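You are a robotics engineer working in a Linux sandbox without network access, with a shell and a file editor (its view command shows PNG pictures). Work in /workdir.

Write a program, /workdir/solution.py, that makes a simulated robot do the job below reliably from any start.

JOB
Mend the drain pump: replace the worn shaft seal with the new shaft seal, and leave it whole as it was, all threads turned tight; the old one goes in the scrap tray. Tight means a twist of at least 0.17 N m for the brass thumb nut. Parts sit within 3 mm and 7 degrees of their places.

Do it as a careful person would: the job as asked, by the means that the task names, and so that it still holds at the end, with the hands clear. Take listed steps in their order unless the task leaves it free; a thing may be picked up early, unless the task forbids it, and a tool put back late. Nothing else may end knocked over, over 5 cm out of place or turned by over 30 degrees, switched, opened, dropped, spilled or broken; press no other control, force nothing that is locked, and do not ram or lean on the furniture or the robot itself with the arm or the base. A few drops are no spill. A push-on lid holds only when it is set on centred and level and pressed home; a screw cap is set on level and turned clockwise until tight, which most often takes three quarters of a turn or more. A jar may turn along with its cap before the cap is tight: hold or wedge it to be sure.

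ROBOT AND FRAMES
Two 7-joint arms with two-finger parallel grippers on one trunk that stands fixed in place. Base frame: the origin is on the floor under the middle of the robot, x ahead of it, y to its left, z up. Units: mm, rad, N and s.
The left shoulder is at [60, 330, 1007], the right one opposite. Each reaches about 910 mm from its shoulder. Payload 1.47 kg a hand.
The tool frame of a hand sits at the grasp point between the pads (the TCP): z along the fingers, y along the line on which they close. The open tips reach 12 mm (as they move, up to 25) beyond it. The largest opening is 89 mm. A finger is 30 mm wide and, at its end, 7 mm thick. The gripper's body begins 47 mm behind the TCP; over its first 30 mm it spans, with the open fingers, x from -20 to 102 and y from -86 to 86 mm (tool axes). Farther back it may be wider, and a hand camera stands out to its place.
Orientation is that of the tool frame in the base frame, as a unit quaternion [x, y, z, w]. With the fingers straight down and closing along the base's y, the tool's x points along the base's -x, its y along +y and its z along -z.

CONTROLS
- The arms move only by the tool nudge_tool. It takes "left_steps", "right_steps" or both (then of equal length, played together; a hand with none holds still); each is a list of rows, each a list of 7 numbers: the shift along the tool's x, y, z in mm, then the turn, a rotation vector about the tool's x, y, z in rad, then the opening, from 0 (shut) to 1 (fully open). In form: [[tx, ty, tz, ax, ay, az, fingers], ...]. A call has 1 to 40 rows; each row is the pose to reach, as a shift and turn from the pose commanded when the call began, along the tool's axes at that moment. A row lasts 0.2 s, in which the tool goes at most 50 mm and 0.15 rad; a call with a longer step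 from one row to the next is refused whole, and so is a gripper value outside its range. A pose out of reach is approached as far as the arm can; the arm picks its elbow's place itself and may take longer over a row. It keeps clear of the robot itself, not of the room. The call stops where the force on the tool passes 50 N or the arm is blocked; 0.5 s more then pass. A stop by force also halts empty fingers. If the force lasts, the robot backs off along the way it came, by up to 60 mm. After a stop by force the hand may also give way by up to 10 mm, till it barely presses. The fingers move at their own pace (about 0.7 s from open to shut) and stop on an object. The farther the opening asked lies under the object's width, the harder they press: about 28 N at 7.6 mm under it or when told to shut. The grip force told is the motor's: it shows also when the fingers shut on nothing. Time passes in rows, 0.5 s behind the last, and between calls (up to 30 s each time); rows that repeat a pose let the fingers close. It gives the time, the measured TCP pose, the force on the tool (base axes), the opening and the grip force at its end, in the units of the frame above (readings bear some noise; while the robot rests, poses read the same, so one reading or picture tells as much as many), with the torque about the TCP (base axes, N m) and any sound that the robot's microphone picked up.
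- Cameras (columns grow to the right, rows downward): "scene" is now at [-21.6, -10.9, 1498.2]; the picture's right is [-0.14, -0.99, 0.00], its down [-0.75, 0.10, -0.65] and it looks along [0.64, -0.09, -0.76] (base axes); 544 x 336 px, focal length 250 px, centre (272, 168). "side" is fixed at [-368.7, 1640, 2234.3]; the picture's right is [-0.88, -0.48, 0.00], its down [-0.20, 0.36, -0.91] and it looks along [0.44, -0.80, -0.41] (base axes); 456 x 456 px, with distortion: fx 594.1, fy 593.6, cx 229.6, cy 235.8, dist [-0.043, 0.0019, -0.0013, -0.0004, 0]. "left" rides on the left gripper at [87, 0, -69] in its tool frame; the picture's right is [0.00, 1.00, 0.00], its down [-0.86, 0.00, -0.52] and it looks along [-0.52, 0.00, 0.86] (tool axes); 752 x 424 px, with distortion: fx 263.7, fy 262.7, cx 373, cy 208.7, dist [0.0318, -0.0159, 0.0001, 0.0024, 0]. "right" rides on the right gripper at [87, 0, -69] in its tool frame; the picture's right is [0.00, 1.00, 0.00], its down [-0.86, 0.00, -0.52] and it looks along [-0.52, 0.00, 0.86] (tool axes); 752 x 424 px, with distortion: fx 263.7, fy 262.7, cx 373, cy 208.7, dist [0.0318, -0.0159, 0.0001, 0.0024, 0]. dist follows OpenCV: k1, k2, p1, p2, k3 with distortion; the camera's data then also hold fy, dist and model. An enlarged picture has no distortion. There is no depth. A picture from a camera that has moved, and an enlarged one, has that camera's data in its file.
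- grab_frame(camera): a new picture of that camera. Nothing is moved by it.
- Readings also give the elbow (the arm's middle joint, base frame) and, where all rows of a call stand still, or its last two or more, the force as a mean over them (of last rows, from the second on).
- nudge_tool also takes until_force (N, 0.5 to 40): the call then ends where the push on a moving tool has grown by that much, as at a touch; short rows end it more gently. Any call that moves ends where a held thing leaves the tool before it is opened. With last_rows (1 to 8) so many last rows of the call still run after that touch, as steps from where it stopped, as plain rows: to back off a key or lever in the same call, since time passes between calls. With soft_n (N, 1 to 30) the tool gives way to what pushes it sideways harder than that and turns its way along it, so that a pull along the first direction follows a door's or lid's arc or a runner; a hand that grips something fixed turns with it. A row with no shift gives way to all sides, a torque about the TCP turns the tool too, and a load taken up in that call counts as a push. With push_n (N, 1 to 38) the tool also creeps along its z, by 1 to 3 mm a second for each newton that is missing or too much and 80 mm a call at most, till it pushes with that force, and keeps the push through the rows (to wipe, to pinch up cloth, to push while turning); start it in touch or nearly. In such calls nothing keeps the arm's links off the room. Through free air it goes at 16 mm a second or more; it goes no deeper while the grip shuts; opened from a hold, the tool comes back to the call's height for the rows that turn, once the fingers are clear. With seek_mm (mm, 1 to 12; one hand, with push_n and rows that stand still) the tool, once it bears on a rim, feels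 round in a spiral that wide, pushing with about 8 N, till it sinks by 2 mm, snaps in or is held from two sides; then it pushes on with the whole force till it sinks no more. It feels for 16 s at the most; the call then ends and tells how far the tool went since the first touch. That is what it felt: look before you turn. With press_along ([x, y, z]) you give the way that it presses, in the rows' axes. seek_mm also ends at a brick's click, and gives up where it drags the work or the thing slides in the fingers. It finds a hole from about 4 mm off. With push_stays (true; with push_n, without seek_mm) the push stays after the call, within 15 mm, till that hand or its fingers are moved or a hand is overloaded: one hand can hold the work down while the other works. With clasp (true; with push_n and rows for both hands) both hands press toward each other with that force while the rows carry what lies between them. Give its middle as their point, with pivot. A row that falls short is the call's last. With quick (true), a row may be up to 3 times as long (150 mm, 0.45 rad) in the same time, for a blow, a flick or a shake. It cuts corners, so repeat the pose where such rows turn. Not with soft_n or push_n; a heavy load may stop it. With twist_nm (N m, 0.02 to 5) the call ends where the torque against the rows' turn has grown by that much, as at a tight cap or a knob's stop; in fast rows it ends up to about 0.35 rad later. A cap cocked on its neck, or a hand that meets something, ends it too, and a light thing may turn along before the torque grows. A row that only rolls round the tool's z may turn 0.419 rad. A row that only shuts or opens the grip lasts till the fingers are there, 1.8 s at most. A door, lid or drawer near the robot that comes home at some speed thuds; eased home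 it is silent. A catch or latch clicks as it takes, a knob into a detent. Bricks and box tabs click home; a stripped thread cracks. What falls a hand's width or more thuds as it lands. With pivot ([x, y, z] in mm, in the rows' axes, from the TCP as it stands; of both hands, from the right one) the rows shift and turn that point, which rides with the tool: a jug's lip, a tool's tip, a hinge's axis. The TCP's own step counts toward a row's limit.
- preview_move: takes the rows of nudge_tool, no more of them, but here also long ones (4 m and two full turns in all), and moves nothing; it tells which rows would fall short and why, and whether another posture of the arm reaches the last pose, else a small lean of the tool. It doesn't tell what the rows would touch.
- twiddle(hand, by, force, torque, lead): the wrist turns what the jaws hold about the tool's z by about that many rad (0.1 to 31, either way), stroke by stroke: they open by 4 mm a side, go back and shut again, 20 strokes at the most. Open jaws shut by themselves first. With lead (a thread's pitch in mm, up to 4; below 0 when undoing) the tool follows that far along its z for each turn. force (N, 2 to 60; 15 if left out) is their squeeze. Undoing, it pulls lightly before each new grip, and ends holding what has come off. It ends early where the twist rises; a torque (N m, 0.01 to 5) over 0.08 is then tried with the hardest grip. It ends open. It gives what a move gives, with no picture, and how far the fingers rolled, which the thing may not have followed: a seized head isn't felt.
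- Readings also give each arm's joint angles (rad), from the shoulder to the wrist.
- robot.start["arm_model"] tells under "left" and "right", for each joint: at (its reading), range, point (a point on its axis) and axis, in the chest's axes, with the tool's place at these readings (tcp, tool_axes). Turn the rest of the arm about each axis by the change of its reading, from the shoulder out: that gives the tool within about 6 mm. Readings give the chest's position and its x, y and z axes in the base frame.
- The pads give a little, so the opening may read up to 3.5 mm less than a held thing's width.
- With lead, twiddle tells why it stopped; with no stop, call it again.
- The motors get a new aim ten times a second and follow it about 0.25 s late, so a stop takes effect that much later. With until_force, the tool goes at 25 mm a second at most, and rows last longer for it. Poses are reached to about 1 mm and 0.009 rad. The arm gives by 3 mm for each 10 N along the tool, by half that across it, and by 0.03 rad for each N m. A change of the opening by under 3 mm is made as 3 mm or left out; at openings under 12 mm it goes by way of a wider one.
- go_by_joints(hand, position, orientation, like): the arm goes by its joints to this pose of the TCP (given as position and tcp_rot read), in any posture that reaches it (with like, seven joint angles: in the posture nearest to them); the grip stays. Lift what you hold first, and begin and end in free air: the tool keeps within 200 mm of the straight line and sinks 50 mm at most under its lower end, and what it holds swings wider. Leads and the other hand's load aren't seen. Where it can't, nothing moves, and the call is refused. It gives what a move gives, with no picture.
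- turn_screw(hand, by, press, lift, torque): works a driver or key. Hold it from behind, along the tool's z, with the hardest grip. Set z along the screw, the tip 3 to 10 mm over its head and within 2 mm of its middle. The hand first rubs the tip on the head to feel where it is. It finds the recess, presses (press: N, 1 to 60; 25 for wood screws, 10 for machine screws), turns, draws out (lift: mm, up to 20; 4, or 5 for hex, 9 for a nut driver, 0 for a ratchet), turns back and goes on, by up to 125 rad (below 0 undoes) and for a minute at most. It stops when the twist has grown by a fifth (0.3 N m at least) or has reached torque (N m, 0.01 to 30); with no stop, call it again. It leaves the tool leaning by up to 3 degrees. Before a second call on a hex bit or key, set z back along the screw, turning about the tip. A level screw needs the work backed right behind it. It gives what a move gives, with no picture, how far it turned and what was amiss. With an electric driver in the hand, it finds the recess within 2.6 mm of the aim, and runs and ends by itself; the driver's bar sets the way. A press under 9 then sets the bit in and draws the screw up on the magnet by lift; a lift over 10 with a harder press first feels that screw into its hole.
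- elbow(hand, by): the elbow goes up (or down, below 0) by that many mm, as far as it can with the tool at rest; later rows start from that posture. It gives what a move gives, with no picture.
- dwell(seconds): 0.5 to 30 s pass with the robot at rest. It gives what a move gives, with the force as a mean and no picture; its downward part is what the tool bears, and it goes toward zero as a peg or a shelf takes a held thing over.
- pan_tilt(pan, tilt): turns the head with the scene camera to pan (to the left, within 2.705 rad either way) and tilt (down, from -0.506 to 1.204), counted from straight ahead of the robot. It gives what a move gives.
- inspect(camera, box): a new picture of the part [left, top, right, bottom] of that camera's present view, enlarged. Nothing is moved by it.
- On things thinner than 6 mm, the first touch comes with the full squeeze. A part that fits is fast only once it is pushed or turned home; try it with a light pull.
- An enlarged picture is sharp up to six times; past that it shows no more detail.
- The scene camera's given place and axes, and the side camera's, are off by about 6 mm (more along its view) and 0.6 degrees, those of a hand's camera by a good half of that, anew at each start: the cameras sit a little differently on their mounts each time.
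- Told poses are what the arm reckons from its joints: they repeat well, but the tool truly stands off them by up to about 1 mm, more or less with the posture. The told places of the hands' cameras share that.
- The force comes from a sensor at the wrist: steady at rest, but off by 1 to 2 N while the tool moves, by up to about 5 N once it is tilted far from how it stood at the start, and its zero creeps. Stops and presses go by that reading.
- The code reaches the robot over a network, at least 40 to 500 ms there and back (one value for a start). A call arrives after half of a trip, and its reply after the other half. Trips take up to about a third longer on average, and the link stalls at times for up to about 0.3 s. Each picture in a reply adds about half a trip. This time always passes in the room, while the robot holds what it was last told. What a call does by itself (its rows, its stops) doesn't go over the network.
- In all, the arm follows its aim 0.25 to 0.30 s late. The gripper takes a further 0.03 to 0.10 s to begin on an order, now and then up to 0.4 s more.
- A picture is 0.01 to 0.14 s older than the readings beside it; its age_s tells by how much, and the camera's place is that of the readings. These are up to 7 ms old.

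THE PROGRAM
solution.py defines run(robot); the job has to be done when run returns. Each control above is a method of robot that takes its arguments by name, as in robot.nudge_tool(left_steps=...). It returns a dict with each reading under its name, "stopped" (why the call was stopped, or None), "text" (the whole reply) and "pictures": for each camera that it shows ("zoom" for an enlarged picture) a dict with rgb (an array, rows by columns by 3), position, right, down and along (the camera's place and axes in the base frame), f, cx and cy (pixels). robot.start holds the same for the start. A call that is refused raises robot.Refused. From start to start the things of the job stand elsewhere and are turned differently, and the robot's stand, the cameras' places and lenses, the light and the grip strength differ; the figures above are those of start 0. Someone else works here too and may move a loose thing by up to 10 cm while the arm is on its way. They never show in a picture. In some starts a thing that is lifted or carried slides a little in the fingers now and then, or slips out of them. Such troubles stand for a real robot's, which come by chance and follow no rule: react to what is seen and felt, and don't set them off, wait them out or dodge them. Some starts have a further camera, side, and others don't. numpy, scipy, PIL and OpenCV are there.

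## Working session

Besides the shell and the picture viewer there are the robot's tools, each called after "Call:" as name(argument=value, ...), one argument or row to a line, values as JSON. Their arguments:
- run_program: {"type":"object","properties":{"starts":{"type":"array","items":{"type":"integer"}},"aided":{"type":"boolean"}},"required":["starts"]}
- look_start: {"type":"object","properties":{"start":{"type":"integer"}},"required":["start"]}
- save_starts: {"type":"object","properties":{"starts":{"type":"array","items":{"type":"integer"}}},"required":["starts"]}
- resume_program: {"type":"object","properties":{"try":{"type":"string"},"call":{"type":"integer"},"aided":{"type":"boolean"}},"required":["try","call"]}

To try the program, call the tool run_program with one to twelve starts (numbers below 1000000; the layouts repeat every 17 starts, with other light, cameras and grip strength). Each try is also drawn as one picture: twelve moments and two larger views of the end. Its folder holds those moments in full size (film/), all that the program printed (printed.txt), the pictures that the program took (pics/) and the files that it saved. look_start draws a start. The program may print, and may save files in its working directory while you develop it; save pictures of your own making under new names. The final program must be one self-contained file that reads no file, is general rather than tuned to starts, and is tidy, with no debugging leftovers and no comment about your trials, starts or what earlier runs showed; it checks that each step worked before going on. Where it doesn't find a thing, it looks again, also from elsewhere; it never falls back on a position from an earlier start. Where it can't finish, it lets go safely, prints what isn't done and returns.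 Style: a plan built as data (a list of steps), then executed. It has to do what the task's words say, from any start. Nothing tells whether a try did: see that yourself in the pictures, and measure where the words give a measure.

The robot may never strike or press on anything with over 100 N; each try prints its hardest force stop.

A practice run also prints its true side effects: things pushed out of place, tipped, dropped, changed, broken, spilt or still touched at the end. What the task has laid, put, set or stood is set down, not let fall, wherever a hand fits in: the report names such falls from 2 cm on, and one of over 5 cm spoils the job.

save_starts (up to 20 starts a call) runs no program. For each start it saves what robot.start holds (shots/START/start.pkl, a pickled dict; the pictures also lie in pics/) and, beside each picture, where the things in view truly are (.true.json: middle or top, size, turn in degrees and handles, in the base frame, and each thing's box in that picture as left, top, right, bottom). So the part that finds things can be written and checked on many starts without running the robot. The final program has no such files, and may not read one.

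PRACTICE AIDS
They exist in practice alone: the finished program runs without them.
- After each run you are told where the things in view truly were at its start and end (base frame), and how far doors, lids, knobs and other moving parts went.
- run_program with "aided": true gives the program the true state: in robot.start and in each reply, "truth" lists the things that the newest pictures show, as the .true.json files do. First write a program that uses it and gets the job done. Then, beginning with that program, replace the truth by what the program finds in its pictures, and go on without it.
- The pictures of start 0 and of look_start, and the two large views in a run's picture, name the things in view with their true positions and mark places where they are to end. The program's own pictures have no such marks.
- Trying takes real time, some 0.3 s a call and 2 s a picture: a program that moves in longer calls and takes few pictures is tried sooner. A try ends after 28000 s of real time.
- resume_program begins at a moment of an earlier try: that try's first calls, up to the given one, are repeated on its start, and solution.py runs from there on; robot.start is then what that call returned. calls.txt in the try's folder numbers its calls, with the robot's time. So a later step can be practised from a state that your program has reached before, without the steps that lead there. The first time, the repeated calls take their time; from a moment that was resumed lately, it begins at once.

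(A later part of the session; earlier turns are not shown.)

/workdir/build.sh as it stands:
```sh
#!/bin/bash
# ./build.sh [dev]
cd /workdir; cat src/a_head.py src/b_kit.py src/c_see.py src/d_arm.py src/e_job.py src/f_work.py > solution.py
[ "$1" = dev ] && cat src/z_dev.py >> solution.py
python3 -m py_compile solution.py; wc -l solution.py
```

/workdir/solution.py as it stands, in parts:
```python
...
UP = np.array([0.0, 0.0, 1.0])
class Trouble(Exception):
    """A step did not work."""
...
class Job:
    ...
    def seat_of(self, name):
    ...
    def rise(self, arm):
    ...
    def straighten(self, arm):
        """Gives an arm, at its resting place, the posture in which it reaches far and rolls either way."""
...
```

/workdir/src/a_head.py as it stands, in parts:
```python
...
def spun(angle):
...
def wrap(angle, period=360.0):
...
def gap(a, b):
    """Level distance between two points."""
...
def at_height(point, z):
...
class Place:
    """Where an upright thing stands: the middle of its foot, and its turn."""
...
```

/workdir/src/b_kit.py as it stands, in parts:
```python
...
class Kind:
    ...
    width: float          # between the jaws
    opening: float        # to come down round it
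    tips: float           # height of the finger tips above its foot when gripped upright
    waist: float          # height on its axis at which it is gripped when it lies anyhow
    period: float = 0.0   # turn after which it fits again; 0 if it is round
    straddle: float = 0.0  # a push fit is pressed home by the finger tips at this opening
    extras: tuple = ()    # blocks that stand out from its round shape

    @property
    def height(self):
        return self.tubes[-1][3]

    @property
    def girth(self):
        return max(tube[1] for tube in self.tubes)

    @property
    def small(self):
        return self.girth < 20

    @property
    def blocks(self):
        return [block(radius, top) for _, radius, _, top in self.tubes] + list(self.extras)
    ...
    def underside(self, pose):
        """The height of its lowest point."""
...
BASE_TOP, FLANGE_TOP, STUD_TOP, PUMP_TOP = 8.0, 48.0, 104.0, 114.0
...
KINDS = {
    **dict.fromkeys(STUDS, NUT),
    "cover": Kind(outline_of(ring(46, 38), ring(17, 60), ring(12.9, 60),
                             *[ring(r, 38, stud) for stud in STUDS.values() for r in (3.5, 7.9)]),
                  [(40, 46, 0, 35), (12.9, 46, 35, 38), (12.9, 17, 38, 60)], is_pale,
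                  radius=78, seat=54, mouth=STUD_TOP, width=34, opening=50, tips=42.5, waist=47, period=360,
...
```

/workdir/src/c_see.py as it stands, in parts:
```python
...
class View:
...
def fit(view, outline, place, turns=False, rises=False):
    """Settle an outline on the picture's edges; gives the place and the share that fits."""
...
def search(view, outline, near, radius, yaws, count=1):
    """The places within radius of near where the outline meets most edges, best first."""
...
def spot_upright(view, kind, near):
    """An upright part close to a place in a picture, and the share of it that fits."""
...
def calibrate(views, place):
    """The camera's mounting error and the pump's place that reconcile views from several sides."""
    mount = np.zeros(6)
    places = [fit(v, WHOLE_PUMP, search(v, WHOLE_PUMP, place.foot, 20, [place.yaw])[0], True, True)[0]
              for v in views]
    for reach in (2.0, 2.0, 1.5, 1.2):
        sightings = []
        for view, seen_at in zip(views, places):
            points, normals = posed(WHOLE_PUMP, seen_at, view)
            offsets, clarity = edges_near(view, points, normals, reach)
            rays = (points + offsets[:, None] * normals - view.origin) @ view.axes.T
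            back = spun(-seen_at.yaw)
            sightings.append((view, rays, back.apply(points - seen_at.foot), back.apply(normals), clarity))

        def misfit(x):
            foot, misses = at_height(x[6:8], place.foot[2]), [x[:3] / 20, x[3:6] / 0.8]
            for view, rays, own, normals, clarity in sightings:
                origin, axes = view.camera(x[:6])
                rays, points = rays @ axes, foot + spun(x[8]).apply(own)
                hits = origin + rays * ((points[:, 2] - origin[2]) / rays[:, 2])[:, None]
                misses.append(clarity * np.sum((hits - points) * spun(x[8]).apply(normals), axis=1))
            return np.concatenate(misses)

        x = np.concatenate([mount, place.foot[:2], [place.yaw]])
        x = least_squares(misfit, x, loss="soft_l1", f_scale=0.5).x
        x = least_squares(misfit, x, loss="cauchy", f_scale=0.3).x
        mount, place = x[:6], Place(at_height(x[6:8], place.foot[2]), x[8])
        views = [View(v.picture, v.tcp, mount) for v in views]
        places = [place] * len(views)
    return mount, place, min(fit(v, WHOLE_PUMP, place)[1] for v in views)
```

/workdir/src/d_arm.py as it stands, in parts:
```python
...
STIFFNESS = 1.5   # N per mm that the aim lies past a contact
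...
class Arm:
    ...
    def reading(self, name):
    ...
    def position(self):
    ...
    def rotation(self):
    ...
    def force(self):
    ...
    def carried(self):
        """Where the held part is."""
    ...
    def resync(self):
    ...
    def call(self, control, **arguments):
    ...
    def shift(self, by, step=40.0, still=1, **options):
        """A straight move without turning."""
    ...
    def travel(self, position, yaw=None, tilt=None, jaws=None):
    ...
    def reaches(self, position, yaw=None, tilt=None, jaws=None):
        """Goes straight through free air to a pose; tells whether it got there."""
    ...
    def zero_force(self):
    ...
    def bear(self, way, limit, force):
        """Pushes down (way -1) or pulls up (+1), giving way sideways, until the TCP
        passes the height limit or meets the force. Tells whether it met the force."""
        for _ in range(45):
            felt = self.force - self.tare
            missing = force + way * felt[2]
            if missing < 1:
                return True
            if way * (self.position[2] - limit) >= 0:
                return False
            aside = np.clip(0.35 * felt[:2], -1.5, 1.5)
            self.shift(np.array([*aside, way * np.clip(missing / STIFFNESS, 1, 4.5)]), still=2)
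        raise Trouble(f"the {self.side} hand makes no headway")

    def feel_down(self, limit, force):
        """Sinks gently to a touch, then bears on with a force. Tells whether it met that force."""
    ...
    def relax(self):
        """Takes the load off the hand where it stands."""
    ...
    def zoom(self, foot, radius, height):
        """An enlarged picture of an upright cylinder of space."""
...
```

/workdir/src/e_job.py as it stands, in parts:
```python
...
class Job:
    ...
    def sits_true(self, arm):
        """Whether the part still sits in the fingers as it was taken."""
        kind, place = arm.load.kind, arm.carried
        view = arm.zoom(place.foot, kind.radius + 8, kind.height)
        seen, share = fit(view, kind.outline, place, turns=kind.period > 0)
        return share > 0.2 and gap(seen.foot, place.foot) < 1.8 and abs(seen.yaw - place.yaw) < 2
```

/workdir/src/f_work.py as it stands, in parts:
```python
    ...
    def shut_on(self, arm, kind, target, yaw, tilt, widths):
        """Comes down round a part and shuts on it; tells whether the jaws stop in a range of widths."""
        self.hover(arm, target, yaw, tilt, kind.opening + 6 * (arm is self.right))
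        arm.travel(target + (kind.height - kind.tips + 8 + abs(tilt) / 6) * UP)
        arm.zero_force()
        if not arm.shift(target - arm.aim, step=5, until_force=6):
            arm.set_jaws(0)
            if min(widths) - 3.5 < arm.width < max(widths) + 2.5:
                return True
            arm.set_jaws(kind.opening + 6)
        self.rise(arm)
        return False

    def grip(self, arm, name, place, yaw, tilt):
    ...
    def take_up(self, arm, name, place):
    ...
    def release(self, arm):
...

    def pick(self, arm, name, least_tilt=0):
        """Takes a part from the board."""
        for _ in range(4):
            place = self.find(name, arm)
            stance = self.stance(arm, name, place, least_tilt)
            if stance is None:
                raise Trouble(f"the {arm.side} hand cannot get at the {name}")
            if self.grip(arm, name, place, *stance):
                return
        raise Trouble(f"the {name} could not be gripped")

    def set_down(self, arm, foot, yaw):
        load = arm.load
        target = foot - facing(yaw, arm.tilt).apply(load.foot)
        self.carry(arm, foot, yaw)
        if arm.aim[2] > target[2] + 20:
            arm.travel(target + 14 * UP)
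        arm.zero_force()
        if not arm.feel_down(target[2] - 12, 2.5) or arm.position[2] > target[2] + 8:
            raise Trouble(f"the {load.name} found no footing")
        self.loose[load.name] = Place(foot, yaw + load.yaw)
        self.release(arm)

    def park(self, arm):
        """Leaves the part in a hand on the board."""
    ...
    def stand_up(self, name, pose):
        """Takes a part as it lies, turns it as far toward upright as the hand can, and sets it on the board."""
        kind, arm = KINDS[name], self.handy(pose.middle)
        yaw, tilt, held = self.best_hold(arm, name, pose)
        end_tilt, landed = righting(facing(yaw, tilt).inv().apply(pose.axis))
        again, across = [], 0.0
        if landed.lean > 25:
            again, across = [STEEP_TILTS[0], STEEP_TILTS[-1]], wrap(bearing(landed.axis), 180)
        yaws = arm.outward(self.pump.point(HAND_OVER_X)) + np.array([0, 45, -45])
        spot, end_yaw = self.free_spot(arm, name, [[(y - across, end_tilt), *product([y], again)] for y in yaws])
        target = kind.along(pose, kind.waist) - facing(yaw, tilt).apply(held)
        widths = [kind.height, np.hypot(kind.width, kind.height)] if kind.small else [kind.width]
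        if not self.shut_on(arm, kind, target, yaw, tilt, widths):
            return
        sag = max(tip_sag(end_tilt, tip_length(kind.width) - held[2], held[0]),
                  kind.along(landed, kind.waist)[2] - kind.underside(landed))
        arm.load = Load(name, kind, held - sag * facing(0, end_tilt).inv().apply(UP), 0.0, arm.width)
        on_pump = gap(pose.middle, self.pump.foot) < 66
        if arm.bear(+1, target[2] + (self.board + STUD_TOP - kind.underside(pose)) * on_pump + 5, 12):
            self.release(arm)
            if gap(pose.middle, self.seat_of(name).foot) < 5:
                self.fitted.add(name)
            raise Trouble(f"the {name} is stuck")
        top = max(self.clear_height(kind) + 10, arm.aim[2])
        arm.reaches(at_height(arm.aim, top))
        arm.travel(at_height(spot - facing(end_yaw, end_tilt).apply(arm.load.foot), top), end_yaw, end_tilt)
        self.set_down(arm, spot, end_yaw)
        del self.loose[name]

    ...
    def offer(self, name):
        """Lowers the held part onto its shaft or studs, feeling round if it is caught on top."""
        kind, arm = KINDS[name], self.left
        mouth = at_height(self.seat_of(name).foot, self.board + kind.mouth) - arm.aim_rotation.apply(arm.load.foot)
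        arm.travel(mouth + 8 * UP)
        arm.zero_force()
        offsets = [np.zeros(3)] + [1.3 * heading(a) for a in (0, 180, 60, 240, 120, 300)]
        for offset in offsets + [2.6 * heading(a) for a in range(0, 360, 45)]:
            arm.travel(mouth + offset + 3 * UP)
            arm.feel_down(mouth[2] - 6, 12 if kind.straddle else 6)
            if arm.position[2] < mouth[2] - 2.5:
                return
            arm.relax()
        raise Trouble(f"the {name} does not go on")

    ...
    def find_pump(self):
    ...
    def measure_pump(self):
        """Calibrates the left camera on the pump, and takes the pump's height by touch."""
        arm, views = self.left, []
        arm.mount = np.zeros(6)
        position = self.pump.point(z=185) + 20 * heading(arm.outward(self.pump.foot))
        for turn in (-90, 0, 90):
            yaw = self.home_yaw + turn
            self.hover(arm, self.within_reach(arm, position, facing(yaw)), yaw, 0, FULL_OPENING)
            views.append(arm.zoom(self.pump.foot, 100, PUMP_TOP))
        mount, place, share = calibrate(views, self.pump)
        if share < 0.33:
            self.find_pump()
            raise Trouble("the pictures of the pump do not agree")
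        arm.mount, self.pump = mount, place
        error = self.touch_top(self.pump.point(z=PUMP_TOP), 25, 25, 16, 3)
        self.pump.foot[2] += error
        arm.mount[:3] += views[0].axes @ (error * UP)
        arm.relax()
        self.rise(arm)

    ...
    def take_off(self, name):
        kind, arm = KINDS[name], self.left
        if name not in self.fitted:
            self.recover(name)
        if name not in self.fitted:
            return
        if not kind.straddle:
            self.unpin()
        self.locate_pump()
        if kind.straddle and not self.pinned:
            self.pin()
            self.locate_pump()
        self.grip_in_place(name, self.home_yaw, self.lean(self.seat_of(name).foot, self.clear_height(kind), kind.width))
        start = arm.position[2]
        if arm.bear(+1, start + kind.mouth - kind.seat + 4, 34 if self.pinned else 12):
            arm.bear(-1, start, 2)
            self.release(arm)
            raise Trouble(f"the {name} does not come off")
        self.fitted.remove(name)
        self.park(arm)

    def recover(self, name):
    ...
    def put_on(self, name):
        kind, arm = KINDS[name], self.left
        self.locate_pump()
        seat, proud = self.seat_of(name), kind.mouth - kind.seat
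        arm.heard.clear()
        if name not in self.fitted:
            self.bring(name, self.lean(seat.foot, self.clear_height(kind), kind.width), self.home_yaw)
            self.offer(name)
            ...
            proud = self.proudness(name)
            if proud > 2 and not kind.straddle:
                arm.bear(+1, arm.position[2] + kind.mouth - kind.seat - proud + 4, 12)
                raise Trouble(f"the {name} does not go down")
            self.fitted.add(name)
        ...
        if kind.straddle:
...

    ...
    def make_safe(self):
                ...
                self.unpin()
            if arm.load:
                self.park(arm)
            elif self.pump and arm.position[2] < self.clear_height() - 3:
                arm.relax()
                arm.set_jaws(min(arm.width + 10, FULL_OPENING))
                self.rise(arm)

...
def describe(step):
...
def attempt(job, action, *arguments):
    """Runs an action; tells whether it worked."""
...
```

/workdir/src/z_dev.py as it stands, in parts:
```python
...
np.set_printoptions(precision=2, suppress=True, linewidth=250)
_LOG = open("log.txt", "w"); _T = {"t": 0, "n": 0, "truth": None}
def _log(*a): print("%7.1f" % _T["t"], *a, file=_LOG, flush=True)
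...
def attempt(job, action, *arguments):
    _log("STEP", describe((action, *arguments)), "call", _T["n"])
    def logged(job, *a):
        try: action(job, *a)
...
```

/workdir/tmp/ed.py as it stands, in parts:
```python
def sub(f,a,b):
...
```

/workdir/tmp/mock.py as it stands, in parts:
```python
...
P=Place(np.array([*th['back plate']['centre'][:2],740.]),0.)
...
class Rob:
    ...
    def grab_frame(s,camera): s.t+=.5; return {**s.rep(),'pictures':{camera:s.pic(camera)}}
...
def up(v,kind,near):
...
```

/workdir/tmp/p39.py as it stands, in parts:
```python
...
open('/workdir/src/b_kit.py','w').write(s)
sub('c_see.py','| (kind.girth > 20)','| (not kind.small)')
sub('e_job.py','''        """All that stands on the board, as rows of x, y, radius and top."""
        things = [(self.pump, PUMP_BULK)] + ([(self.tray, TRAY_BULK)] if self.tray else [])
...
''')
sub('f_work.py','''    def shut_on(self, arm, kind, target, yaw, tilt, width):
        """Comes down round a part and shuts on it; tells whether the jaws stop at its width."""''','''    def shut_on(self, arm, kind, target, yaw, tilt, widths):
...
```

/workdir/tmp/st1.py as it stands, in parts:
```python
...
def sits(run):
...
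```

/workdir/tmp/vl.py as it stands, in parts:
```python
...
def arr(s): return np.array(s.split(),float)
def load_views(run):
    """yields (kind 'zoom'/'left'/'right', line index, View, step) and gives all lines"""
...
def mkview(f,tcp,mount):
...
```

```bash
cd /workdir && for n in $(seq 327 343) 373 374 375; do grep -h " #$n " runs/023_start24/log.txt | sed -E 's/ Tz.*roll/ roll/' | cut -c9-170; done; python3 - <<'E'
import pickle,numpy as np
np.set_printoptions(precision=2,suppress=True)
s=pickle.load(open('/workdir/shots/0/start.pkl','rb'))
m=s['arm_model']['left']
for k,v in m.items(): print(k,np.array(v))
E
```

```text
  #327 l 3 [0. 0. 0. 0. 0. 0. 0.]  p [716.7 131.4 833.2] F [ 0.05 -0.47  0.  ] roll 15 q [19 53 -5 61  4 67] 
  #328 l 3 [ 0.02  0.17 -4.5   0.    0.    0.    0.  ]  p [716.7 131.5 833.2] F [ 3.32 -1.32 -5.63] roll 15 q [19 53 -5 61  4 67] 
  #329 l 3 [ 1.16  0.48 -4.5   0.    0.    0.    0.  ]  p [716.7 131.5 833.2] F [  4.79  -2.14 -11.59] roll 15 q [19 53 -5 60  4 67] 
  #330 l 3 [ 1.49  0.77 -4.5   0.    0.    0.    0.  ]  p [716.5 131.6 833.2] F [  3.32  -1.18 -15.38] roll 15 q [19 53 -5 59  4 68] 
  #331 l 3 [ 1.16  0.43 -4.5   0.    0.    0.    0.  ]  p [716.7 131.5 833.8] F [ -0.96   0.14 -19.2 ] roll 16 q [19 54 -5 58  4 69] 
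  #332 l 3 [-0.34 -0.05 -4.5   0.    0.    0.    0.  ]  p [716.2 132.  834.1] F [  0.44   0.57 -19.76] roll 16 q [19 54 -5 58  4 70] 
  #333 l 3 [ 0.16 -0.19 -4.5   0.    0.    0.    0.  ]  p [715.8 132.3 835.5] F [  0.85   0.19 -19.93] roll 16 q [19 54 -5 57  4 70] 
  #334 l 3 [ 0.3  -0.06 -4.5   0.    0.    0.    0.  ]  p [715.7 132.5 836. ] F [  0.79  -0.48 -19.77] roll 16 q [19 54 -5 56  4 71] 
  #335 l 3 [ 0.27  0.17 -4.5   0.    0.    0.    0.  ]  p [714.8 132.8 836. ] F [  0.97   0.21 -20.31] roll 16 q [19 55 -5 56  4 72] stopped in row 3 (left hand):
  #336 l 3 [ 0.18 -0.11 -4.51  0.    0.    0.    0.  ]  p [714.8 132.8 836. ] F [  0.01   0.15 -12.73] roll 16 q [19 55 -5 56  4 72] 
  #337 l 3 [-0.16 -0.09 -4.5   0.    0.    0.    0.  ]  p [714.3 133.1 836.1] F [  2.24  -0.7  -17.73] roll 16 q [19 55 -5 56  4 72] 
  #338 l 3 [ 0.62  0.22 -4.53  0.    0.    0.    0.  ]  p [713.2 133.8 836.3] F [ -0.28  -0.04 -19.77] roll 16 q [19 55 -5 55  4 73] 
  #339 l 3 [-0.26 -0.02 -4.49  0.    0.    0.    0.  ]  p [712.6 134.3 836.3] F [  1.09  -0.29 -20.03] roll 16 q [19 55 -5 55  4 73] 
  #340 l 3 [ 0.22  0.07 -4.51  0.    0.    0.    0.  ]  p [712.1 134.4 836.4] F [  1.42   0.17 -20.12] roll 16 q [19 56 -5 54  4 74] 
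  #341 l 3 [ 0.34 -0.09 -4.51  0.    0.    0.    0.  ]  p [711.2 134.8 836.5] F [  0.81   0.2  -19.98] roll 16 q [19 56 -5 53  4 75] 
  #342 l 3 [ 0.12 -0.1  -4.51  0.    0.    0.    0.  ]  p [710.9 134.7 836.6] F [  1.48   0.31 -20.01] roll 16 q [19 56 -5 53  4 75] stopped in row 3 (left hand):
  #343 l 3 [ 0.2  -0.2  -4.52  0.    0.    0.    0.  ]  p [711.  134.7 836.6] F [  0.17   0.14 -12.46] roll 16 q [19 56 -5 53  4 75] 
  #373 l 2 [-15.04  -5.04   1.85  -0.05  -0.     0.01   0.  ]  p [692.4 147.8 855.6] F [  7.76   1.67 -20.98] roll 16 q [15 55  1 50  1 83] 
  #374 l 2 [  5.1    4.19 -24.33  -0.01  -0.01   0.01   0.  ]  p [701.1 140.5 892.7] F [-0.24  0.07  0.42] roll 16 q [15 62  1 33  2 94] 
  #375 l 2 [ 2.58 -3.18 13.68  0.01 -0.01 -0.01  0.  ]  p [700.3 144.4 874.5] F [-0.24  0.37 -0.58] roll 16 q [15 62  1 35  2 92] 
at [ 0.65 -0.35 -0.25  2.03 -0.09  1.46 -2.72]
range [[-3.05  3.05]
 [-2.02  2.06]
 [-3.05  3.05]
 [-0.05  3.16]
 [-3.05  3.05]
 [-1.66  3.11]
 [-3.05  3.05]]
point [[ 60.  330.    0. ]
 [ 60.  330.    0. ]
 [-20.8 391.9 274.8]
 [ 25.1 373.4 292.4]
 [346.  235.9 330.2]
 [346.  235.9 330.2]
 [415.2 204.6 233.2]]
axis [[ 0.    0.   -1.  ]
 [ 0.61  0.79  0.  ]
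 [ 0.28 -0.21 -0.94]
 [ 0.4   0.91 -0.09]
 [-0.91  0.41  0.11]
 [ 0.41  0.91  0.  ]
 [ 0.   -0.    1.  ]]
slides [False False False False False False False]
tcp [415.1 204.7  83.4]
tool_axes [[-1.  0.  0.]
 [ 0.  1.  0.]
 [-0.  0. -1.]]
```

```bash
cd /workdir/tmp && cat > p40.py <<'E'
from ed import sub
# calibration: only the edges are weighed robustly, the prior on the mounting is firm
sub('c_see.py','''        sightings = []
        for view, seen_at in zip(views, places):''','''        edges = []
        for view, seen_at in zip(views, places):''')
sub('c_see.py','sightings.append((view, rays,','edges.append((view, rays,')
sub('c_see.py','''        def misfit(x):
            foot, misses = at_height(x[6:8], place.foot[2]), [x[:3] / 20, x[3:6] / 0.8]
            for view, rays, own, normals, clarity in sightings:''','''        def misfit(x, scale):
            foot, misses = at_height(x[6:8], place.foot[2]), [x[:3] / 20, x[3:6] / 0.8]
            for view, rays, own, normals, clarity in edges:''')
sub('c_see.py','''                misses.append(clarity * np.sum((hits - points) * spun(x[8]).apply(normals), axis=1))
''','''                miss = clarity * np.sum((hits - points) * spun(x[8]).apply(normals), axis=1)
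                misses.append(np.sign(miss) * scale * np.sqrt(np.log1p((miss / scale) ** 2)))
''')
sub('c_see.py','''        x = least_squares(misfit, x, loss="soft_l1", f_scale=0.5).x
        x = least_squares(misfit, x, loss="cauchy", f_scale=0.3).x
''','''        for scale in (1.5, 0.3):
            x = least_squares(misfit, x, args=[scale]).x
''')
sub('f_work.py','''        if share < 0.33:
            self.find_pump()''','''        if share < 0.33 or abs(place.yaw - self.pump.yaw) > 4:
            self.find_pump()''')
# in-hand check searches round the expected place
sub('e_job.py','''        view = arm.zoom(place.foot, kind.radius + 8, kind.height)
        seen, share = fit(view, kind.outline, place, turns=kind.period > 0)
        return share > 0.2 and gap(seen.foot, place.foot) < 1.8 and abs(seen.yaw - place.yaw) < 2
''','''        seen, share = spot_upright(arm.zoom(place.foot, kind.radius + 8, kind.height), kind, place)
        turned = abs(wrap(seen.yaw - place.yaw, kind.period)) if kind.period else 0
        return share > 0.3 and gap(seen.foot, place.foot) < 1.8 and turned < 2
''')
E
python3 p40.py; cd ..; cat > tmp/c1.py <<'E'
exec(open('/workdir/tmp/st1.py').read().split("if __name__")[0])
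for s in range(17,29):
    run=f'023_start{s}'; L,V=load_views(run)
    z=[mkview(f,t,m) for k,i,f,t,m,st in V if k=='inspect' and st.startswith('measure')][:3]
    l=[l for l in L if '< calibrate' in l][0]; m=re.search(r'Place\(\[(.*?)\],(.*?)\)',l)
    t=time.time(); mo,pl,sh=calibrate(z,Place(arr(m[1]),float(m[2])))
    print(s,mo,pl.foot,'%.2f %.2f %.1fs'%(pl.yaw,sh,time.time()-t))
    o=[]
    for name,v,p,f in sits(run):
        q,sh=spot_upright(v,KINDS[name],p); o.append('%.2f(%.1f,%.0f)'%(sh,gap(q.foot,p.foot),wrap(q.yaw-p.yaw,KINDS[name].period) if KINDS[name].period else 0))
    print('    ',*o)
E
python3 tmp/c1.py
```

```text
17 [-1.38 -0.11 -0.28 -0.04  0.22 -0.05] [665.31  29.99 739.97] 0.65 0.57 0.6s
    
18 [ 2.83 -0.48 -0.25 -0.17  0.05  0.03] [714.86 129.33 736.07] -0.04 0.57 0.6s
     0.87(0.3,0) 0.71(0.3,0) 0.73(0.3,-0) 0.87(0.6,0) 0.59(0.1,-0) 0.89(0.2,0) 0.61(8.5,0)
19 [ 0.95 -3.24 -0.8  -0.29 -0.26 -0.13] [665.06 -20.3  740.43] -0.14 0.48 0.5s
     0.89(1.0,0) 0.64(0.3,0) 0.64(0.2,0) 0.77(0.4,0) 0.46(0.2,0) 0.90(0.7,0) 0.88(0.9,0) 0.80(1.0,0)
20 [ 1.04 -4.77  0.36 -0.31 -0.23 -0.17] [615.31 179.84 739.33] 0.11 0.54 0.5s
     0.94(0.2,0) 0.74(0.2,0) 0.74(0.5,0) 0.70(0.2,0) 0.59(0.2,0) 0.79(0.2,0) 0.85(0.3,0) 0.92(0.3,0)
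21 [ 2.9  -0.06 -0.79 -0.49  0.17  0.02] [615.35 129.77 737.12] -0.26 0.53 0.5s
     0.84(0.2,0) 0.70(0.3,0) 0.75(0.2,0) 0.85(0.2,0) 0.58(0.4,-0) 0.83(0.4,0) 0.85(0.3,0) 0.87(0.4,0)
22 [-1.77  3.54  1.08  0.05 -0.1  -0.06] [665.19 130.45 741.58] 0.23 0.49 0.5s
     0.89(0.3,0) 0.60(0.2,0) 0.68(0.3,0) 0.75(0.5,0) 0.48(0.1,-0) 0.94(0.1,0) 0.80(0.5,0) 0.86(0.6,0)
23 [-0.55 -6.   -2.02 -0.08 -0.15 -0.09] [615.24 -19.94 733.51] 0.43 0.52 0.5s
     0.90(1.1,0) 0.66(0.8,0) 0.68(0.5,-0) 0.84(1.0,0) 0.59(0.6,-0) 0.90(0.5,0) 0.85(3.5,0) 0.82(1.2,0) 0.80(0.9,0)
24 [-2.48 -3.53  0.06  0.08  0.09  0.07] [715.48 131.11 739.81] 0.07 0.57 0.5s
     0.87(0.5,0) 0.75(0.2,0) 0.74(0.6,-0) 0.75(0.4,0) 0.59(0.4,0) 0.87(0.7,0) 0.89(0.3,0) 0.84(0.6,0)
25 [-2.31 -2.46 -0.35 -0.23 -0.31 -0.18] [665.76 130.09 736.21] 0.34 0.59 0.4s
    
26 [-2.36 -0.78 -1.17 -0.36 -0.07 -0.03] [714.86  79.45 740.03] 0.09 0.55 0.5s
     0.94(0.1,0) 0.66(0.3,0) 0.77(0.5,-0) 0.93(0.4,0) 0.59(0.3,0) 0.77(0.5,0) 0.85(0.4,0) 0.88(0.6,0)
27 [-2.22  0.55  0.13 -0.33 -0.06 -0.09] [665.11 129.94 739.95] -0.05 0.57 0.4s
    
28 [-0.68  0.18 -0.03 -0.43 -0.02  0.  ] [665.41 180.2  744.48] 0.12 0.47 0.4s
     0.79(0.8,0) 0.64(0.3,0) 0.67(0.6,-0) 0.83(0.7,0) 0.45(0.4,0) 0.85(0.6,0) 0.91(0.8,0) 0.88(0.7,0)
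```

```bash
cd /workdir && grep -l "blocked" runs/017_*/log.txt runs/023_*/log.txt; grep -hE "stopped in row" runs/017_*/log.txt runs/023_*/log.txt | sed -E 's/.*stopped in row [0-9]+ \(\w+ hand\): //' | cut -c1-34 | sort | uniq -c; grep -A14 "> pin" runs/023_start24/log.txt | head -16 | sed -E 's/ Tz.*roll/ roll/' | cut -c9-170; grep -E "< fit locate_pump|< pump" runs/023_start24/log.txt | sed -n 7,12p | cut -c1-120
```

```text
runs/023_start24/log.txt
      5 the arm was blocked; the commanded
    607 the force on the tool changed by a
      6 the held thing left the tool; the 
    154 the torque grew by the amount aske
> pin 
  #282 l 8 [  43.98 -255.26   33.14    0.      0.     -0.      1.  ]  p [744.6 387.1 891.1] F [ 0.11 -0.04  1.13] roll -8 q [  0  51 -10  55   8  75] 
  #283 r 7 [ 0.    0.    0.   -0.   -0.   -2.79  0.47]  p [ 430.6 -390.  1036.9] F [-0.3 -0.3  0. ] roll 129 q [ 64 -42 -54 123 -33  86] 
  #284 r 15 [102.22 503.09 121.46  -0.24  -0.58  -0.76   0.  ]  p [590.2  97.3 914.2] F [0.8 0.  0.2] roll 157 q [ 78  34 -41 104  11  19] 
  #285 r 4 [ -3.88  -0.33 110.46  -0.    -0.     0.     0.  ]  p [653.7 113.8 825.4] F [0.8 0.1 0.2] roll 160 q [ 62  50 -29  88  14  16] 
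  #286 r 3 [0. 0. 0. 0. 0. 0. 0.]  p [653.7 113.9 825.9] F [ 0.77 -0.02  0.08] roll 160 q [ 62  50 -29  88  14  15] 
  #287 r 6 [ 8.56  0.02 12.31  0.    0.    0.    0.  ] {'until_force': '3'} p [654.4 114.6 816.2] F [-0.07 -0.08  0.52] roll 159 q [ 62  52 -28  87  14  15] stopp
  #288 r 3 [0.86 0.   1.23 0.   0.   0.   0.  ]  p [654.4 114.7 816.2] F [-0.13 -0.09  1.8 ] roll 159 q [ 62  52 -28  87  14  14] 
  #289 r 3 [ 2.61 -0.01  3.67  0.    0.    0.    0.  ]  p [654.4 114.6 816.2] F [-3.35 -2.44  8.32] roll 159 q [ 62  52 -28  87  14  14] 
  #290 r 3 [ 3.68 -0.51  2.92  0.    0.    0.    0.  ]  p [654.3 114.6 816.2] F [-3.41 -2.18 12.21] roll 159 q [ 62  51 -28  88  14  14] 
  #291 r 3 [ 3.68 -0.41  2.92  0.    0.    0.    0.  ]  p [654.2 114.5 816.2] F [-4.52 -3.51 17.4 ] roll 159 q [ 62  51 -28  88  14  13] 
  #292 r 3 [ 3.97 -0.78  2.6   0.    0.    0.    0.  ]  p [654.  114.4 816.1] F [-2.78 -2.5  20.13] roll 159 q [ 62  51 -28  89  14  12] 
  #293 r 3 [ 2.43 -0.58  1.45  0.    0.    0.    0.  ]  p [653.9 114.3 816.1] F [-1.68 -1.31 22.69] roll 159 q [ 62  51 -28  89  14  12] 
  #294 r 3 [ 1.14 -0.28  0.43  0.    0.    0.    0.  ]  p [653.9 114.3 816.1] F [-2.16 -1.65 23.88] roll 159 q [ 62  51 -28  89  14  12] 
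> locate_pump 

  451.1 < fit locate_pump from Place([716.2  132.13 740.1 ],0.05) by [ 0.17 -0.54  0.  ] 0.13 share 0.47
  451.1 < pump Place([716.36 131.59 740.1 ],0.18)
  493.8 < fit locate_pump from Place([716.36 131.59 740.1 ],0.18) by [-0.43 -0.07  0.  ] 0.14 share 0.51
  493.8 < pump Place([715.93 131.52 740.1 ],0.32)
  519.9 < fit locate_pump from Place([715.93 132.52 740.1 ],0.32) by [-0.02 -0.43  0.  ] -0.01 share 0.54
  519.9 < pump Place([715.91 132.09 740.1 ],0.31)
```

```bash
cd /workdir/tmp && cat > p41.py <<'E'
from ed import sub
sub('b_kit.py','''    @property
    def small(self):''','''    @property
    def slack(self):
        """How far it can slide down in the fingers and still be held."""
        return self.height - self.tips

    @property
    def small(self):''')
sub('d_arm.py','''        passes the height limit or meets the force. Tells whether it met the force."""''',
'''        passes the height limit or meets the force. Tells whether it was held up."""''')
sub('d_arm.py','''            self.shift(np.array([*aside, way * np.clip(missing / STIFFNESS, 1, 4.5)]), still=2)
        raise Trouble(f"the {self.side} hand makes no headway")
''','''            if self.shift(np.array([*aside, way * np.clip(missing / STIFFNESS, 1, 4.5)]), still=2):
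                break
        return True
''')
sub('f_work.py','''        arm.travel(target + (kind.height - kind.tips + 8 + abs(tilt) / 6) * UP)''','''        arm.travel(target + (kind.slack + 8 + abs(tilt) / 6) * UP)''')
sub('f_work.py','''        if arm.aim[2] > target[2] + 20:
            arm.travel(target + 14 * UP)
        arm.zero_force()
        if not arm.feel_down(target[2] - 12, 2.5) or arm.position[2] > target[2] + 8:''',
'''        if arm.aim[2] > target[2] + load.kind.slack + 10:
            arm.travel(target + (load.kind.slack + 4) * UP)
        arm.zero_force()
        if not arm.feel_down(target[2] - 12, 2.5) or arm.position[2] > target[2] + load.kind.slack + 1:''')
sub('f_work.py','''    def pick(self, arm, name, least_tilt=0):''','''    def draw_up(self, arm, height, force=12):
        """Pulls the held part straight up until its foot is at a height; lets go of it if it sticks."""
        name, start, foot = arm.load.name, arm.position[2], arm.carried.foot
        if arm.bear(+1, start + height - foot[2], force):
            arm.bear(-1, start, 2)
            self.release(arm)
            if gap(foot, self.seat_of(name).foot) < 5:
                self.fitted.add(name)
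            raise Trouble(f"the {name} does not come off")
        self.fitted.discard(name)

    def pick(self, arm, name, least_tilt=0):''')
sub('f_work.py','''        on_pump = gap(pose.middle, self.pump.foot) < 66
        if arm.bear(+1, target[2] + (self.board + STUD_TOP - kind.underside(pose)) * on_pump + 5, 12):
            self.release(arm)
            if gap(pose.middle, self.seat_of(name).foot) < 5:
                self.fitted.add(name)
            raise Trouble(f"the {name} is stuck")
''','''        if gap(pose.middle, self.pump.foot) < 66:
            self.draw_up(arm, self.board + STUD_TOP + kind.girth)
''')
sub('f_work.py','''        start = arm.position[2]
        if arm.bear(+1, start + kind.mouth - kind.seat + 4, 34 if self.pinned else 12):
            arm.bear(-1, start, 2)
            self.release(arm)
            raise Trouble(f"the {name} does not come off")
        self.fitted.remove(name)
        self.park(arm)
''','''        self.draw_up(arm, self.board + kind.mouth + 4, 34 if self.pinned else 12)
        self.park(arm)
''')
sub('f_work.py','''                arm.bear(+1, arm.position[2] + kind.mouth - kind.seat - proud + 4, 12)
''','')
sub('f_work.py','''            arm.travel(mouth + offset + 3 * UP)
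''','''            if not arm.reaches(mouth + offset + 3 * UP):
                break
''')
sub('f_work.py','''            if arm.load:
                self.park(arm)
            elif''','''            if arm.load:
                arm.relax()
                if gap(arm.carried.foot, self.seat_of(arm.load.name).foot) < 10:
                    self.draw_up(arm, self.board + arm.load.kind.mouth + arm.load.kind.slack)
                self.park(arm)
            elif''')
sub('f_work.py','''        self.rise(arm)
        arm.travel(target + rotation.apply([0, 0, -120]), yaw, tilt, 0)''','''        self.rise(arm)
        self.straighten(arm)
        arm.travel(target + rotation.apply([0, 0, -120]), yaw, tilt, 0)''')
sub('z_dev.py','''    def logged(job, *a):''','''    _P = lambda p: p and (p.foot.round(2).tolist(), round(float(p.yaw), 2))
    print(_T["n"], dict(step=describe((action, *arguments)), pump=_P(job.pump), tray=_P(job.tray), fitted=sorted(job.fitted), pinned=job.pinned, loose={k: _P(v) for k, v in job.loose.items()},
          last_seen={k: np.round(v, 1).tolist() for k, v in job.last_seen.items()}, mounts=[a.mount.round(3).tolist() for a in (job.left, job.right)],
          aims=[(a.aim.round(2).tolist(), a.aim_rotation.as_quat().round(5).tolist(), float(a.jaws), a.tare.tolist()) for a in (job.left, job.right)]), file=_STATES, flush=True)
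    def logged(job, *a):''')
sub('z_dev.py','''_LOG = open("log.txt", "w");''','''_LOG = open("log.txt", "w"); _STATES = open("states.txt", "w");''')
E
python3 p41.py; cat > xr.py <<'E'

# ---- practice only: rebuilds the job's state at a resumed moment
def revive(robot, s):
    robot.start.setdefault("arm_model", {"left": {"point": [[60, 330, 0]]}, "right": {"point": [[60, -330, 0]]}})
    job = Job(robot); P = lambda p: p and Place(np.array(p[0], float), p[1])
    job.pump, job.tray, job.fitted, job.pinned = P(s["pump"]), P(s["tray"]), set(s["fitted"]), s["pinned"]
    job.loose.update({k: P(v) for k, v in s["loose"].items()})
    job.last_seen.update({k: np.array(v) for k, v in s.get("last_seen", {}).items()})
    for a, m, aim in zip((job.left, job.right), s["mounts"], s.get("aims", (None, None))):
        a.mount = np.array(m, float)
        if aim: a.aim, a.aim_rotation, a.jaws, a.tare = np.array(aim[0]), Rotation.from_quat(aim[1]), aim[2], np.array(aim[3])
    return job
E
cat > xe.py <<'E'
S = dict(pump=([716.08,131.93,740.1],0.27), tray=([667.5,-80.4,740.1],77), fitted=["impeller","back plate","worn seal"], pinned=True, loose={}, mounts=[[-2.47,-3.39,-0.19,0.08,0.09,0.06],[0]*6])
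def run(robot):
    job = revive(robot, S); arm = job.left
    arm.jaws = 0; arm.zero_force(); job.take_up(arm, "impeller", job.seat_of("impeller"))
    print(arm.reading("elbow"))
    r = arm.call("elbow", hand="left", by=-60); print(r["text"][:300], arm.reading("elbow"))
    arm.resync()
    print(attempt(job, lambda j: j.draw_up(arm, job.board + 102, 34)))
E
cd ..; ./build.sh dev; python3 tmp/mock.py 0 | tail -2; cat tmp/xr.py tmp/xe.py >> solution.py
```

```text
1681 solution.py
The pump is mended.
0 sim 2033 s nudges 1158 calls 1313 cpu 5 off: {} worn-tray [-0. -0.  4.]
```

Call:
resume_program(
  try="023_start24",
  call=327,
  aided=true,
)

```text
start 24: the program ran to its end; ended at 578 s after 9 calls; force stops 0; side effects: pump base is still touched; pump impeller is still touched; picture: runs/024_start24/film.png
truly, at the start (base frame, mm): new shaft seal middle [546.0, -116.0, 748.0], turned -10.0 degrees; back plate middle [715.0, 130.0, 798.0], turned -90.0 degrees; pump cover middle [711.0, 130.0, 824.0], turned -90.0 degrees; brass thumb nut middle [770.0, 130.0, 840.0], turned -90.0 degrees; brass thumb nut middle [692.0, 180.0, 840.0], turned -90.0 degrees; brass thumb nut middle [692.0, 80.0, 840.0], turned -90.0 degrees; scrap tray top [667.0, -80.0, 744.0], turned -103.0 degrees; pump kit board middle [670.0, 130.0, 735.0], turned -90.0 degrees; pump motor middle [715.0, 130.0, 792.0], turned -90.0 degrees
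truly, at the end (base frame, mm): new shaft seal middle [546.0, -116.0, 748.0], turned -10.0 degrees; back plate middle [716.0, 131.0, 798.0], turned -90.0 degrees; impeller middle [718.0, 130.0, 855.0], turned -90.0 degrees; pump cover middle [741.0, 366.0, 770.0], turned -90.0 degrees; impeller cap middle [637.0, 401.0, 746.0], turned -90.0 degrees; brass thumb nut middle [541.0, 385.0, 748.0], turned -40.0 degrees; brass thumb nut middle [540.0, 265.0, 748.0], turned -137.0 degrees; brass thumb nut middle [542.0, 326.0, 748.0], turned -121.0 degrees; scrap tray top [667.0, -80.0, 744.0], turned -103.0 degrees; pump kit board middle [670.0, 130.0, 735.0], turned -90.0 degrees; pump motor middle [716.0, 131.0, 792.0], turned -90.0 degrees; scrap tray middle [667.0, -80.0, 752.0], turned -103.0 degrees; leaflet middle [980.0, 107.0, 863.0], turned -93.0 degrees
[310.8, 246.0, 1143.1]
time: 568.0
left_position: [716.6, 131.6, 833.4]
left_tcp_rot: [1.0, 0.005, -0.001, 0.003]
left_contact_force: [0.0, 0.1, 0.1]
left_ft_torque: [-0.11, -0.04, 0.0]
left_grip_width: 55.7
left_finger_force: 28.5
left_joint angles: [0.798, 1.223, -1.162, 0.998, 1.063, 1.442, -0.084]
left_elbow: [291.9,  [291.9, 160.9, 1087.1]
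True
```

```bash
cd /workdir && sed -E 's/ Tz.*roll/ roll/' runs/024_start24/log.txt | cut -c9-170; python3 tmp/mock.py 0 >/dev/null 2>&1; ./build.sh dev >/dev/null; python3 tmp/mock.py 0 | tail -1; grep -c . log.txt tmp/log.txt 2>/dev/null; ls
```

```text
  #1 l 3 [0. 0. 0. 0. 0. 0. 0.]  p [716.8 131.5 833.2] F [ 0.3  -0.27  0.33] roll 15 q [19 53 -5 61  4 67] 
  #2 l 1 [0 0 0 0 0 0 0] elbow p [716.6 131.6 833.4] F [-0.3   0.37 -0.23] roll -5 q [ 46  70 -67  57  61  83] 
STEP <lambda> call 2
  #3 l 3 [-0.11 -0.1  -4.5   0.    0.    0.    0.  ]  p [716.6 131.6 833.4] F [ 1.89  0.03 -7.26] roll -5 q [ 46  70 -66  57  61  83] 
  #4 l 3 [ 0.65  0.02 -4.5   0.    0.    0.    0.  ]  p [716.5 131.6 833.4] F [  2.74  -0.25 -16.17] roll -5 q [ 46  70 -66  57  61  83] 
  #5 l 3 [ 0.95  0.12 -4.5   0.    0.    0.    0.  ]  p [716.7 131.9 836.5] F [ -0.33   0.5  -20.35] roll -4 q [ 45  70 -66  56  60  83] 
  #6 l 3 [-0.12 -0.15 -4.5   0.    0.    0.    0.  ]  p [717.6 131.9 849.9] F [ -1.1    0.34 -20.29] roll -4 q [ 44  69 -66  55  59  85] 
  #7 l 3 [-0.39 -0.1  -4.5   0.    0.    0.    0.  ]  p [717.5 131.5 857.9] F [-0.43  0.34 -2.56] roll -3 q [ 44  68 -66  54  59  85] 
  #8 l 3 [-0.16 -0.09 -4.5   0.    0.    0.    0.  ]  p [717.4 131.6 857.9] F [ 2.92 -1.92 -7.25] roll -4 q [ 45  68 -66  55  59  85] 
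  #9 l 3 [ 1.01  0.71 -4.5   0.    0.    0.    0.  ]  p [720.4 131.3 875.4] F [  0.3   -0.31 -10.39] roll -3 q [ 44  67 -67  53  58  86] 
0 sim 2033 s nudges 1158 calls 1313 cpu 5 off: {} worn-tray [-0. -0.  4.]
__pycache__
build.sh
e1.py
e2.py
e3.py
e4.py
e5.py
lib0.py
mk.sh
mont.py
pics
runs
shots
solution.py
src
src_v1
start0
tmp
tools_list.py
```

View /workdir/runs/024_start24/film.png

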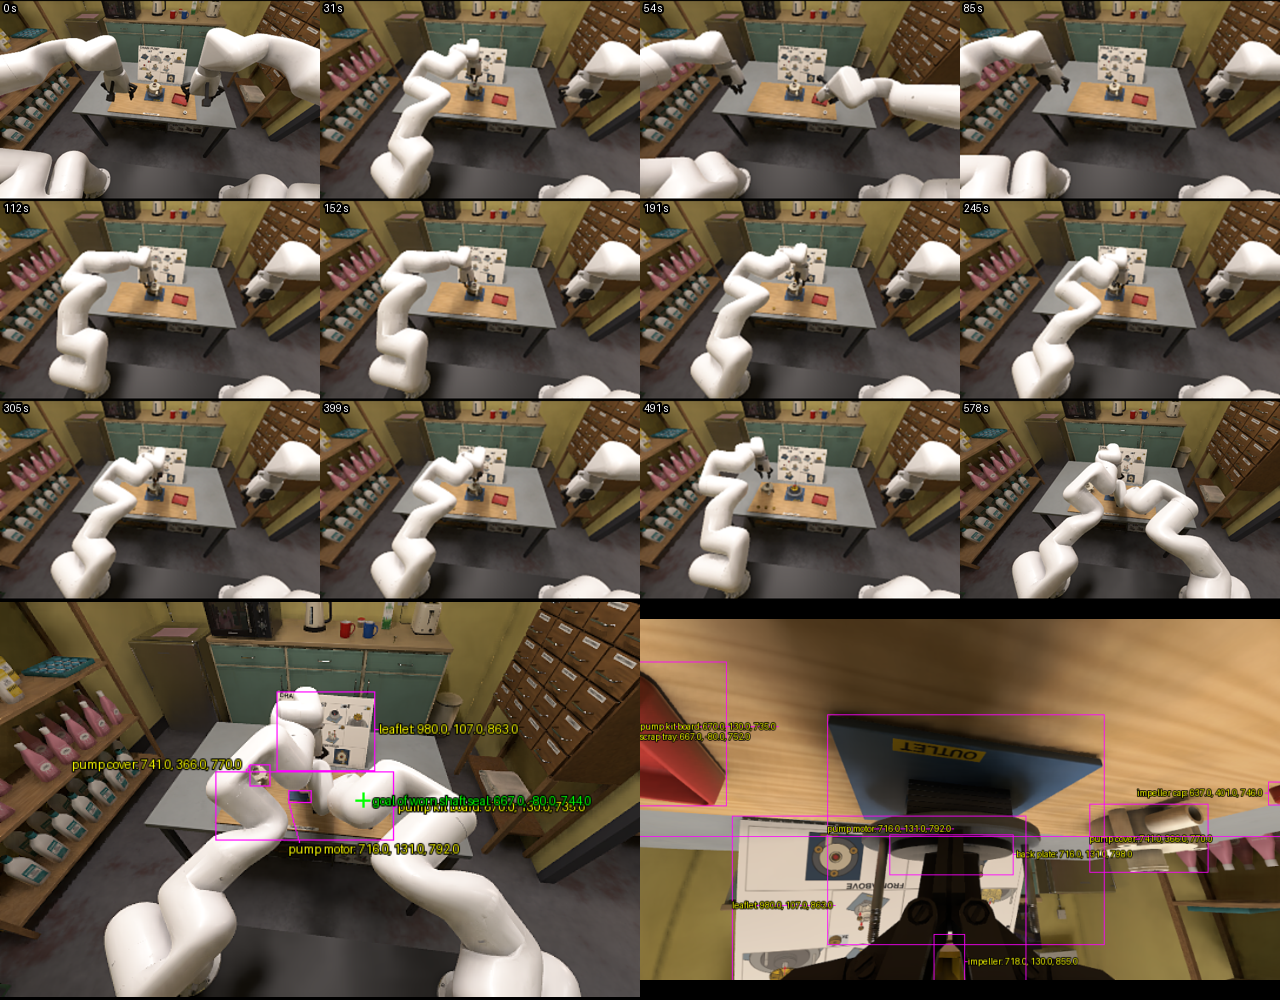

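```bash
cd /workdir && grep -n "spot_upright\|def fit\|sits\|zoom" tmp/mock.py; ls runs/024_start24/film
```

```text
42:        s.t+=.5; return {'text':'','stopped':None,'pictures':{'zoom':s.pic(camera)}}
117:G['spot_upright']=up
00_0s.png
01_31s.png
02_54s.png
03_85s.png
04_112s.png
05_152s.png
06_191s.png
07_245s.png
08_305s.png
09_399s.png
10_491s.png
11_578s.png
```

```bash
cd /workdir && cat > tmp/xe.py <<'E'
S = dict(pump=([716.08,131.93,740.1],0.27), tray=([667.5,-80.4,740.1],77), fitted=["impeller","back plate","worn seal"], pinned=True, loose={}, mounts=[[-2.47,-3.39,-0.19,0.08,0.09,0.06],[0]*6])
def run(robot):
    job = revive(robot, S); arm = job.left
    arm.jaws = 0; arm.zero_force(); job.take_up(arm, "impeller", job.seat_of("impeller"))
    arm.call("elbow", hand="left", by=-60); arm.resync()
    for i in range(14):
        felt = arm.force - arm.tare
        arm.shift(np.array([*np.clip(0.35 * felt[:2], -1.5, 1.5), 4.5 if i < 2 else 2.0]), still=2)
        t = {t["name"]: t for t in robot.grab_frame(camera="right")["truth"]}
        print(arm.position, arm.force - arm.tare, arm.reading("ft_torque"), "R", job.right.position, job.right.reading("contact_force"), [(n, t[n]["centre"], t[n].get("tilt")) for n in ("pump motor", "impeller") if n in t])
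E
./build.sh dev; cat tmp/xr.py tmp/xe.py >> solution.py; sed -n 100,125p tmp/mock.py
```

```text
1681 solution.py
        return s.rep(stopped,text)
cp=lambda p:Place(p.foot.copy(),p.yaw)
G['spot_pump']=lambda v,m,h:(cp(P),.5)
G['calibrate']=lambda v,p:(np.zeros(6),cp(P),.5)
G['search']=lambda v,o,near,r,y,c=1:[cp(P)]
G['fit']=lambda v,o,p,turns=False,rises=False:(cp(p),.6)
G['spot_tray']=lambda v,n,r:(cp(T),1.) if gap(n,T.foot)<220 else (None,0.)
def sp(v,kind,near,radius,rises=False):
    out=[]
    for n,p in W.items():
        if KINDS[n] is kind and gap(p.foot,near.foot)<radius and p.foot[2]<750:
            u,w=v.pixels(p.foot)
            if 0<u<752 and 0<w<424: out.append((Place(at_height(p.foot,near.foot[2]),near.yaw+wrap(p.yaw-near.yaw,kind.period or 1)),.6))
            else: print('OUT OF VIEW',n,u,w)
    return out
def up(v,kind,near):
    r=sp(v,kind,near,14); return r[0] if r else (near,0.)
G['spot_upright']=up
G['sightings']=lambda vs,kind,near:sorted([p.point(z=kind.height/2) for n,p in W.items() if KINDS[n] is kind and all(0<v.pixels(p.foot)[0]<752 and 0<v.pixels(p.foot)[1]<424 for v in vs)],key=lambda q:gap(q,near))
G['spot_pose']=lambda vs,kind,m:(Pose(m,UP),.8)
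r=Rob(); t0=time.time(); G['run'](r)
print(start,'sim %.0f s'%r.t,'nudges',r.n,'calls',G['_T']['n'],'cpu %.0f'%(time.time()-t0),'off:',{n:(p.foot-P.point(*STUDS.get(n,(0,0)),KINDS[n].seat)).round(0).tolist() for n,p in W.items() if n!='worn seal' and np.linalg.norm(p.foot-P.point(*STUDS.get(n,(0,0)),KINDS[n].seat))>1.5},'worn-tray',(W['worn seal'].foot-T.foot).round(0))
```

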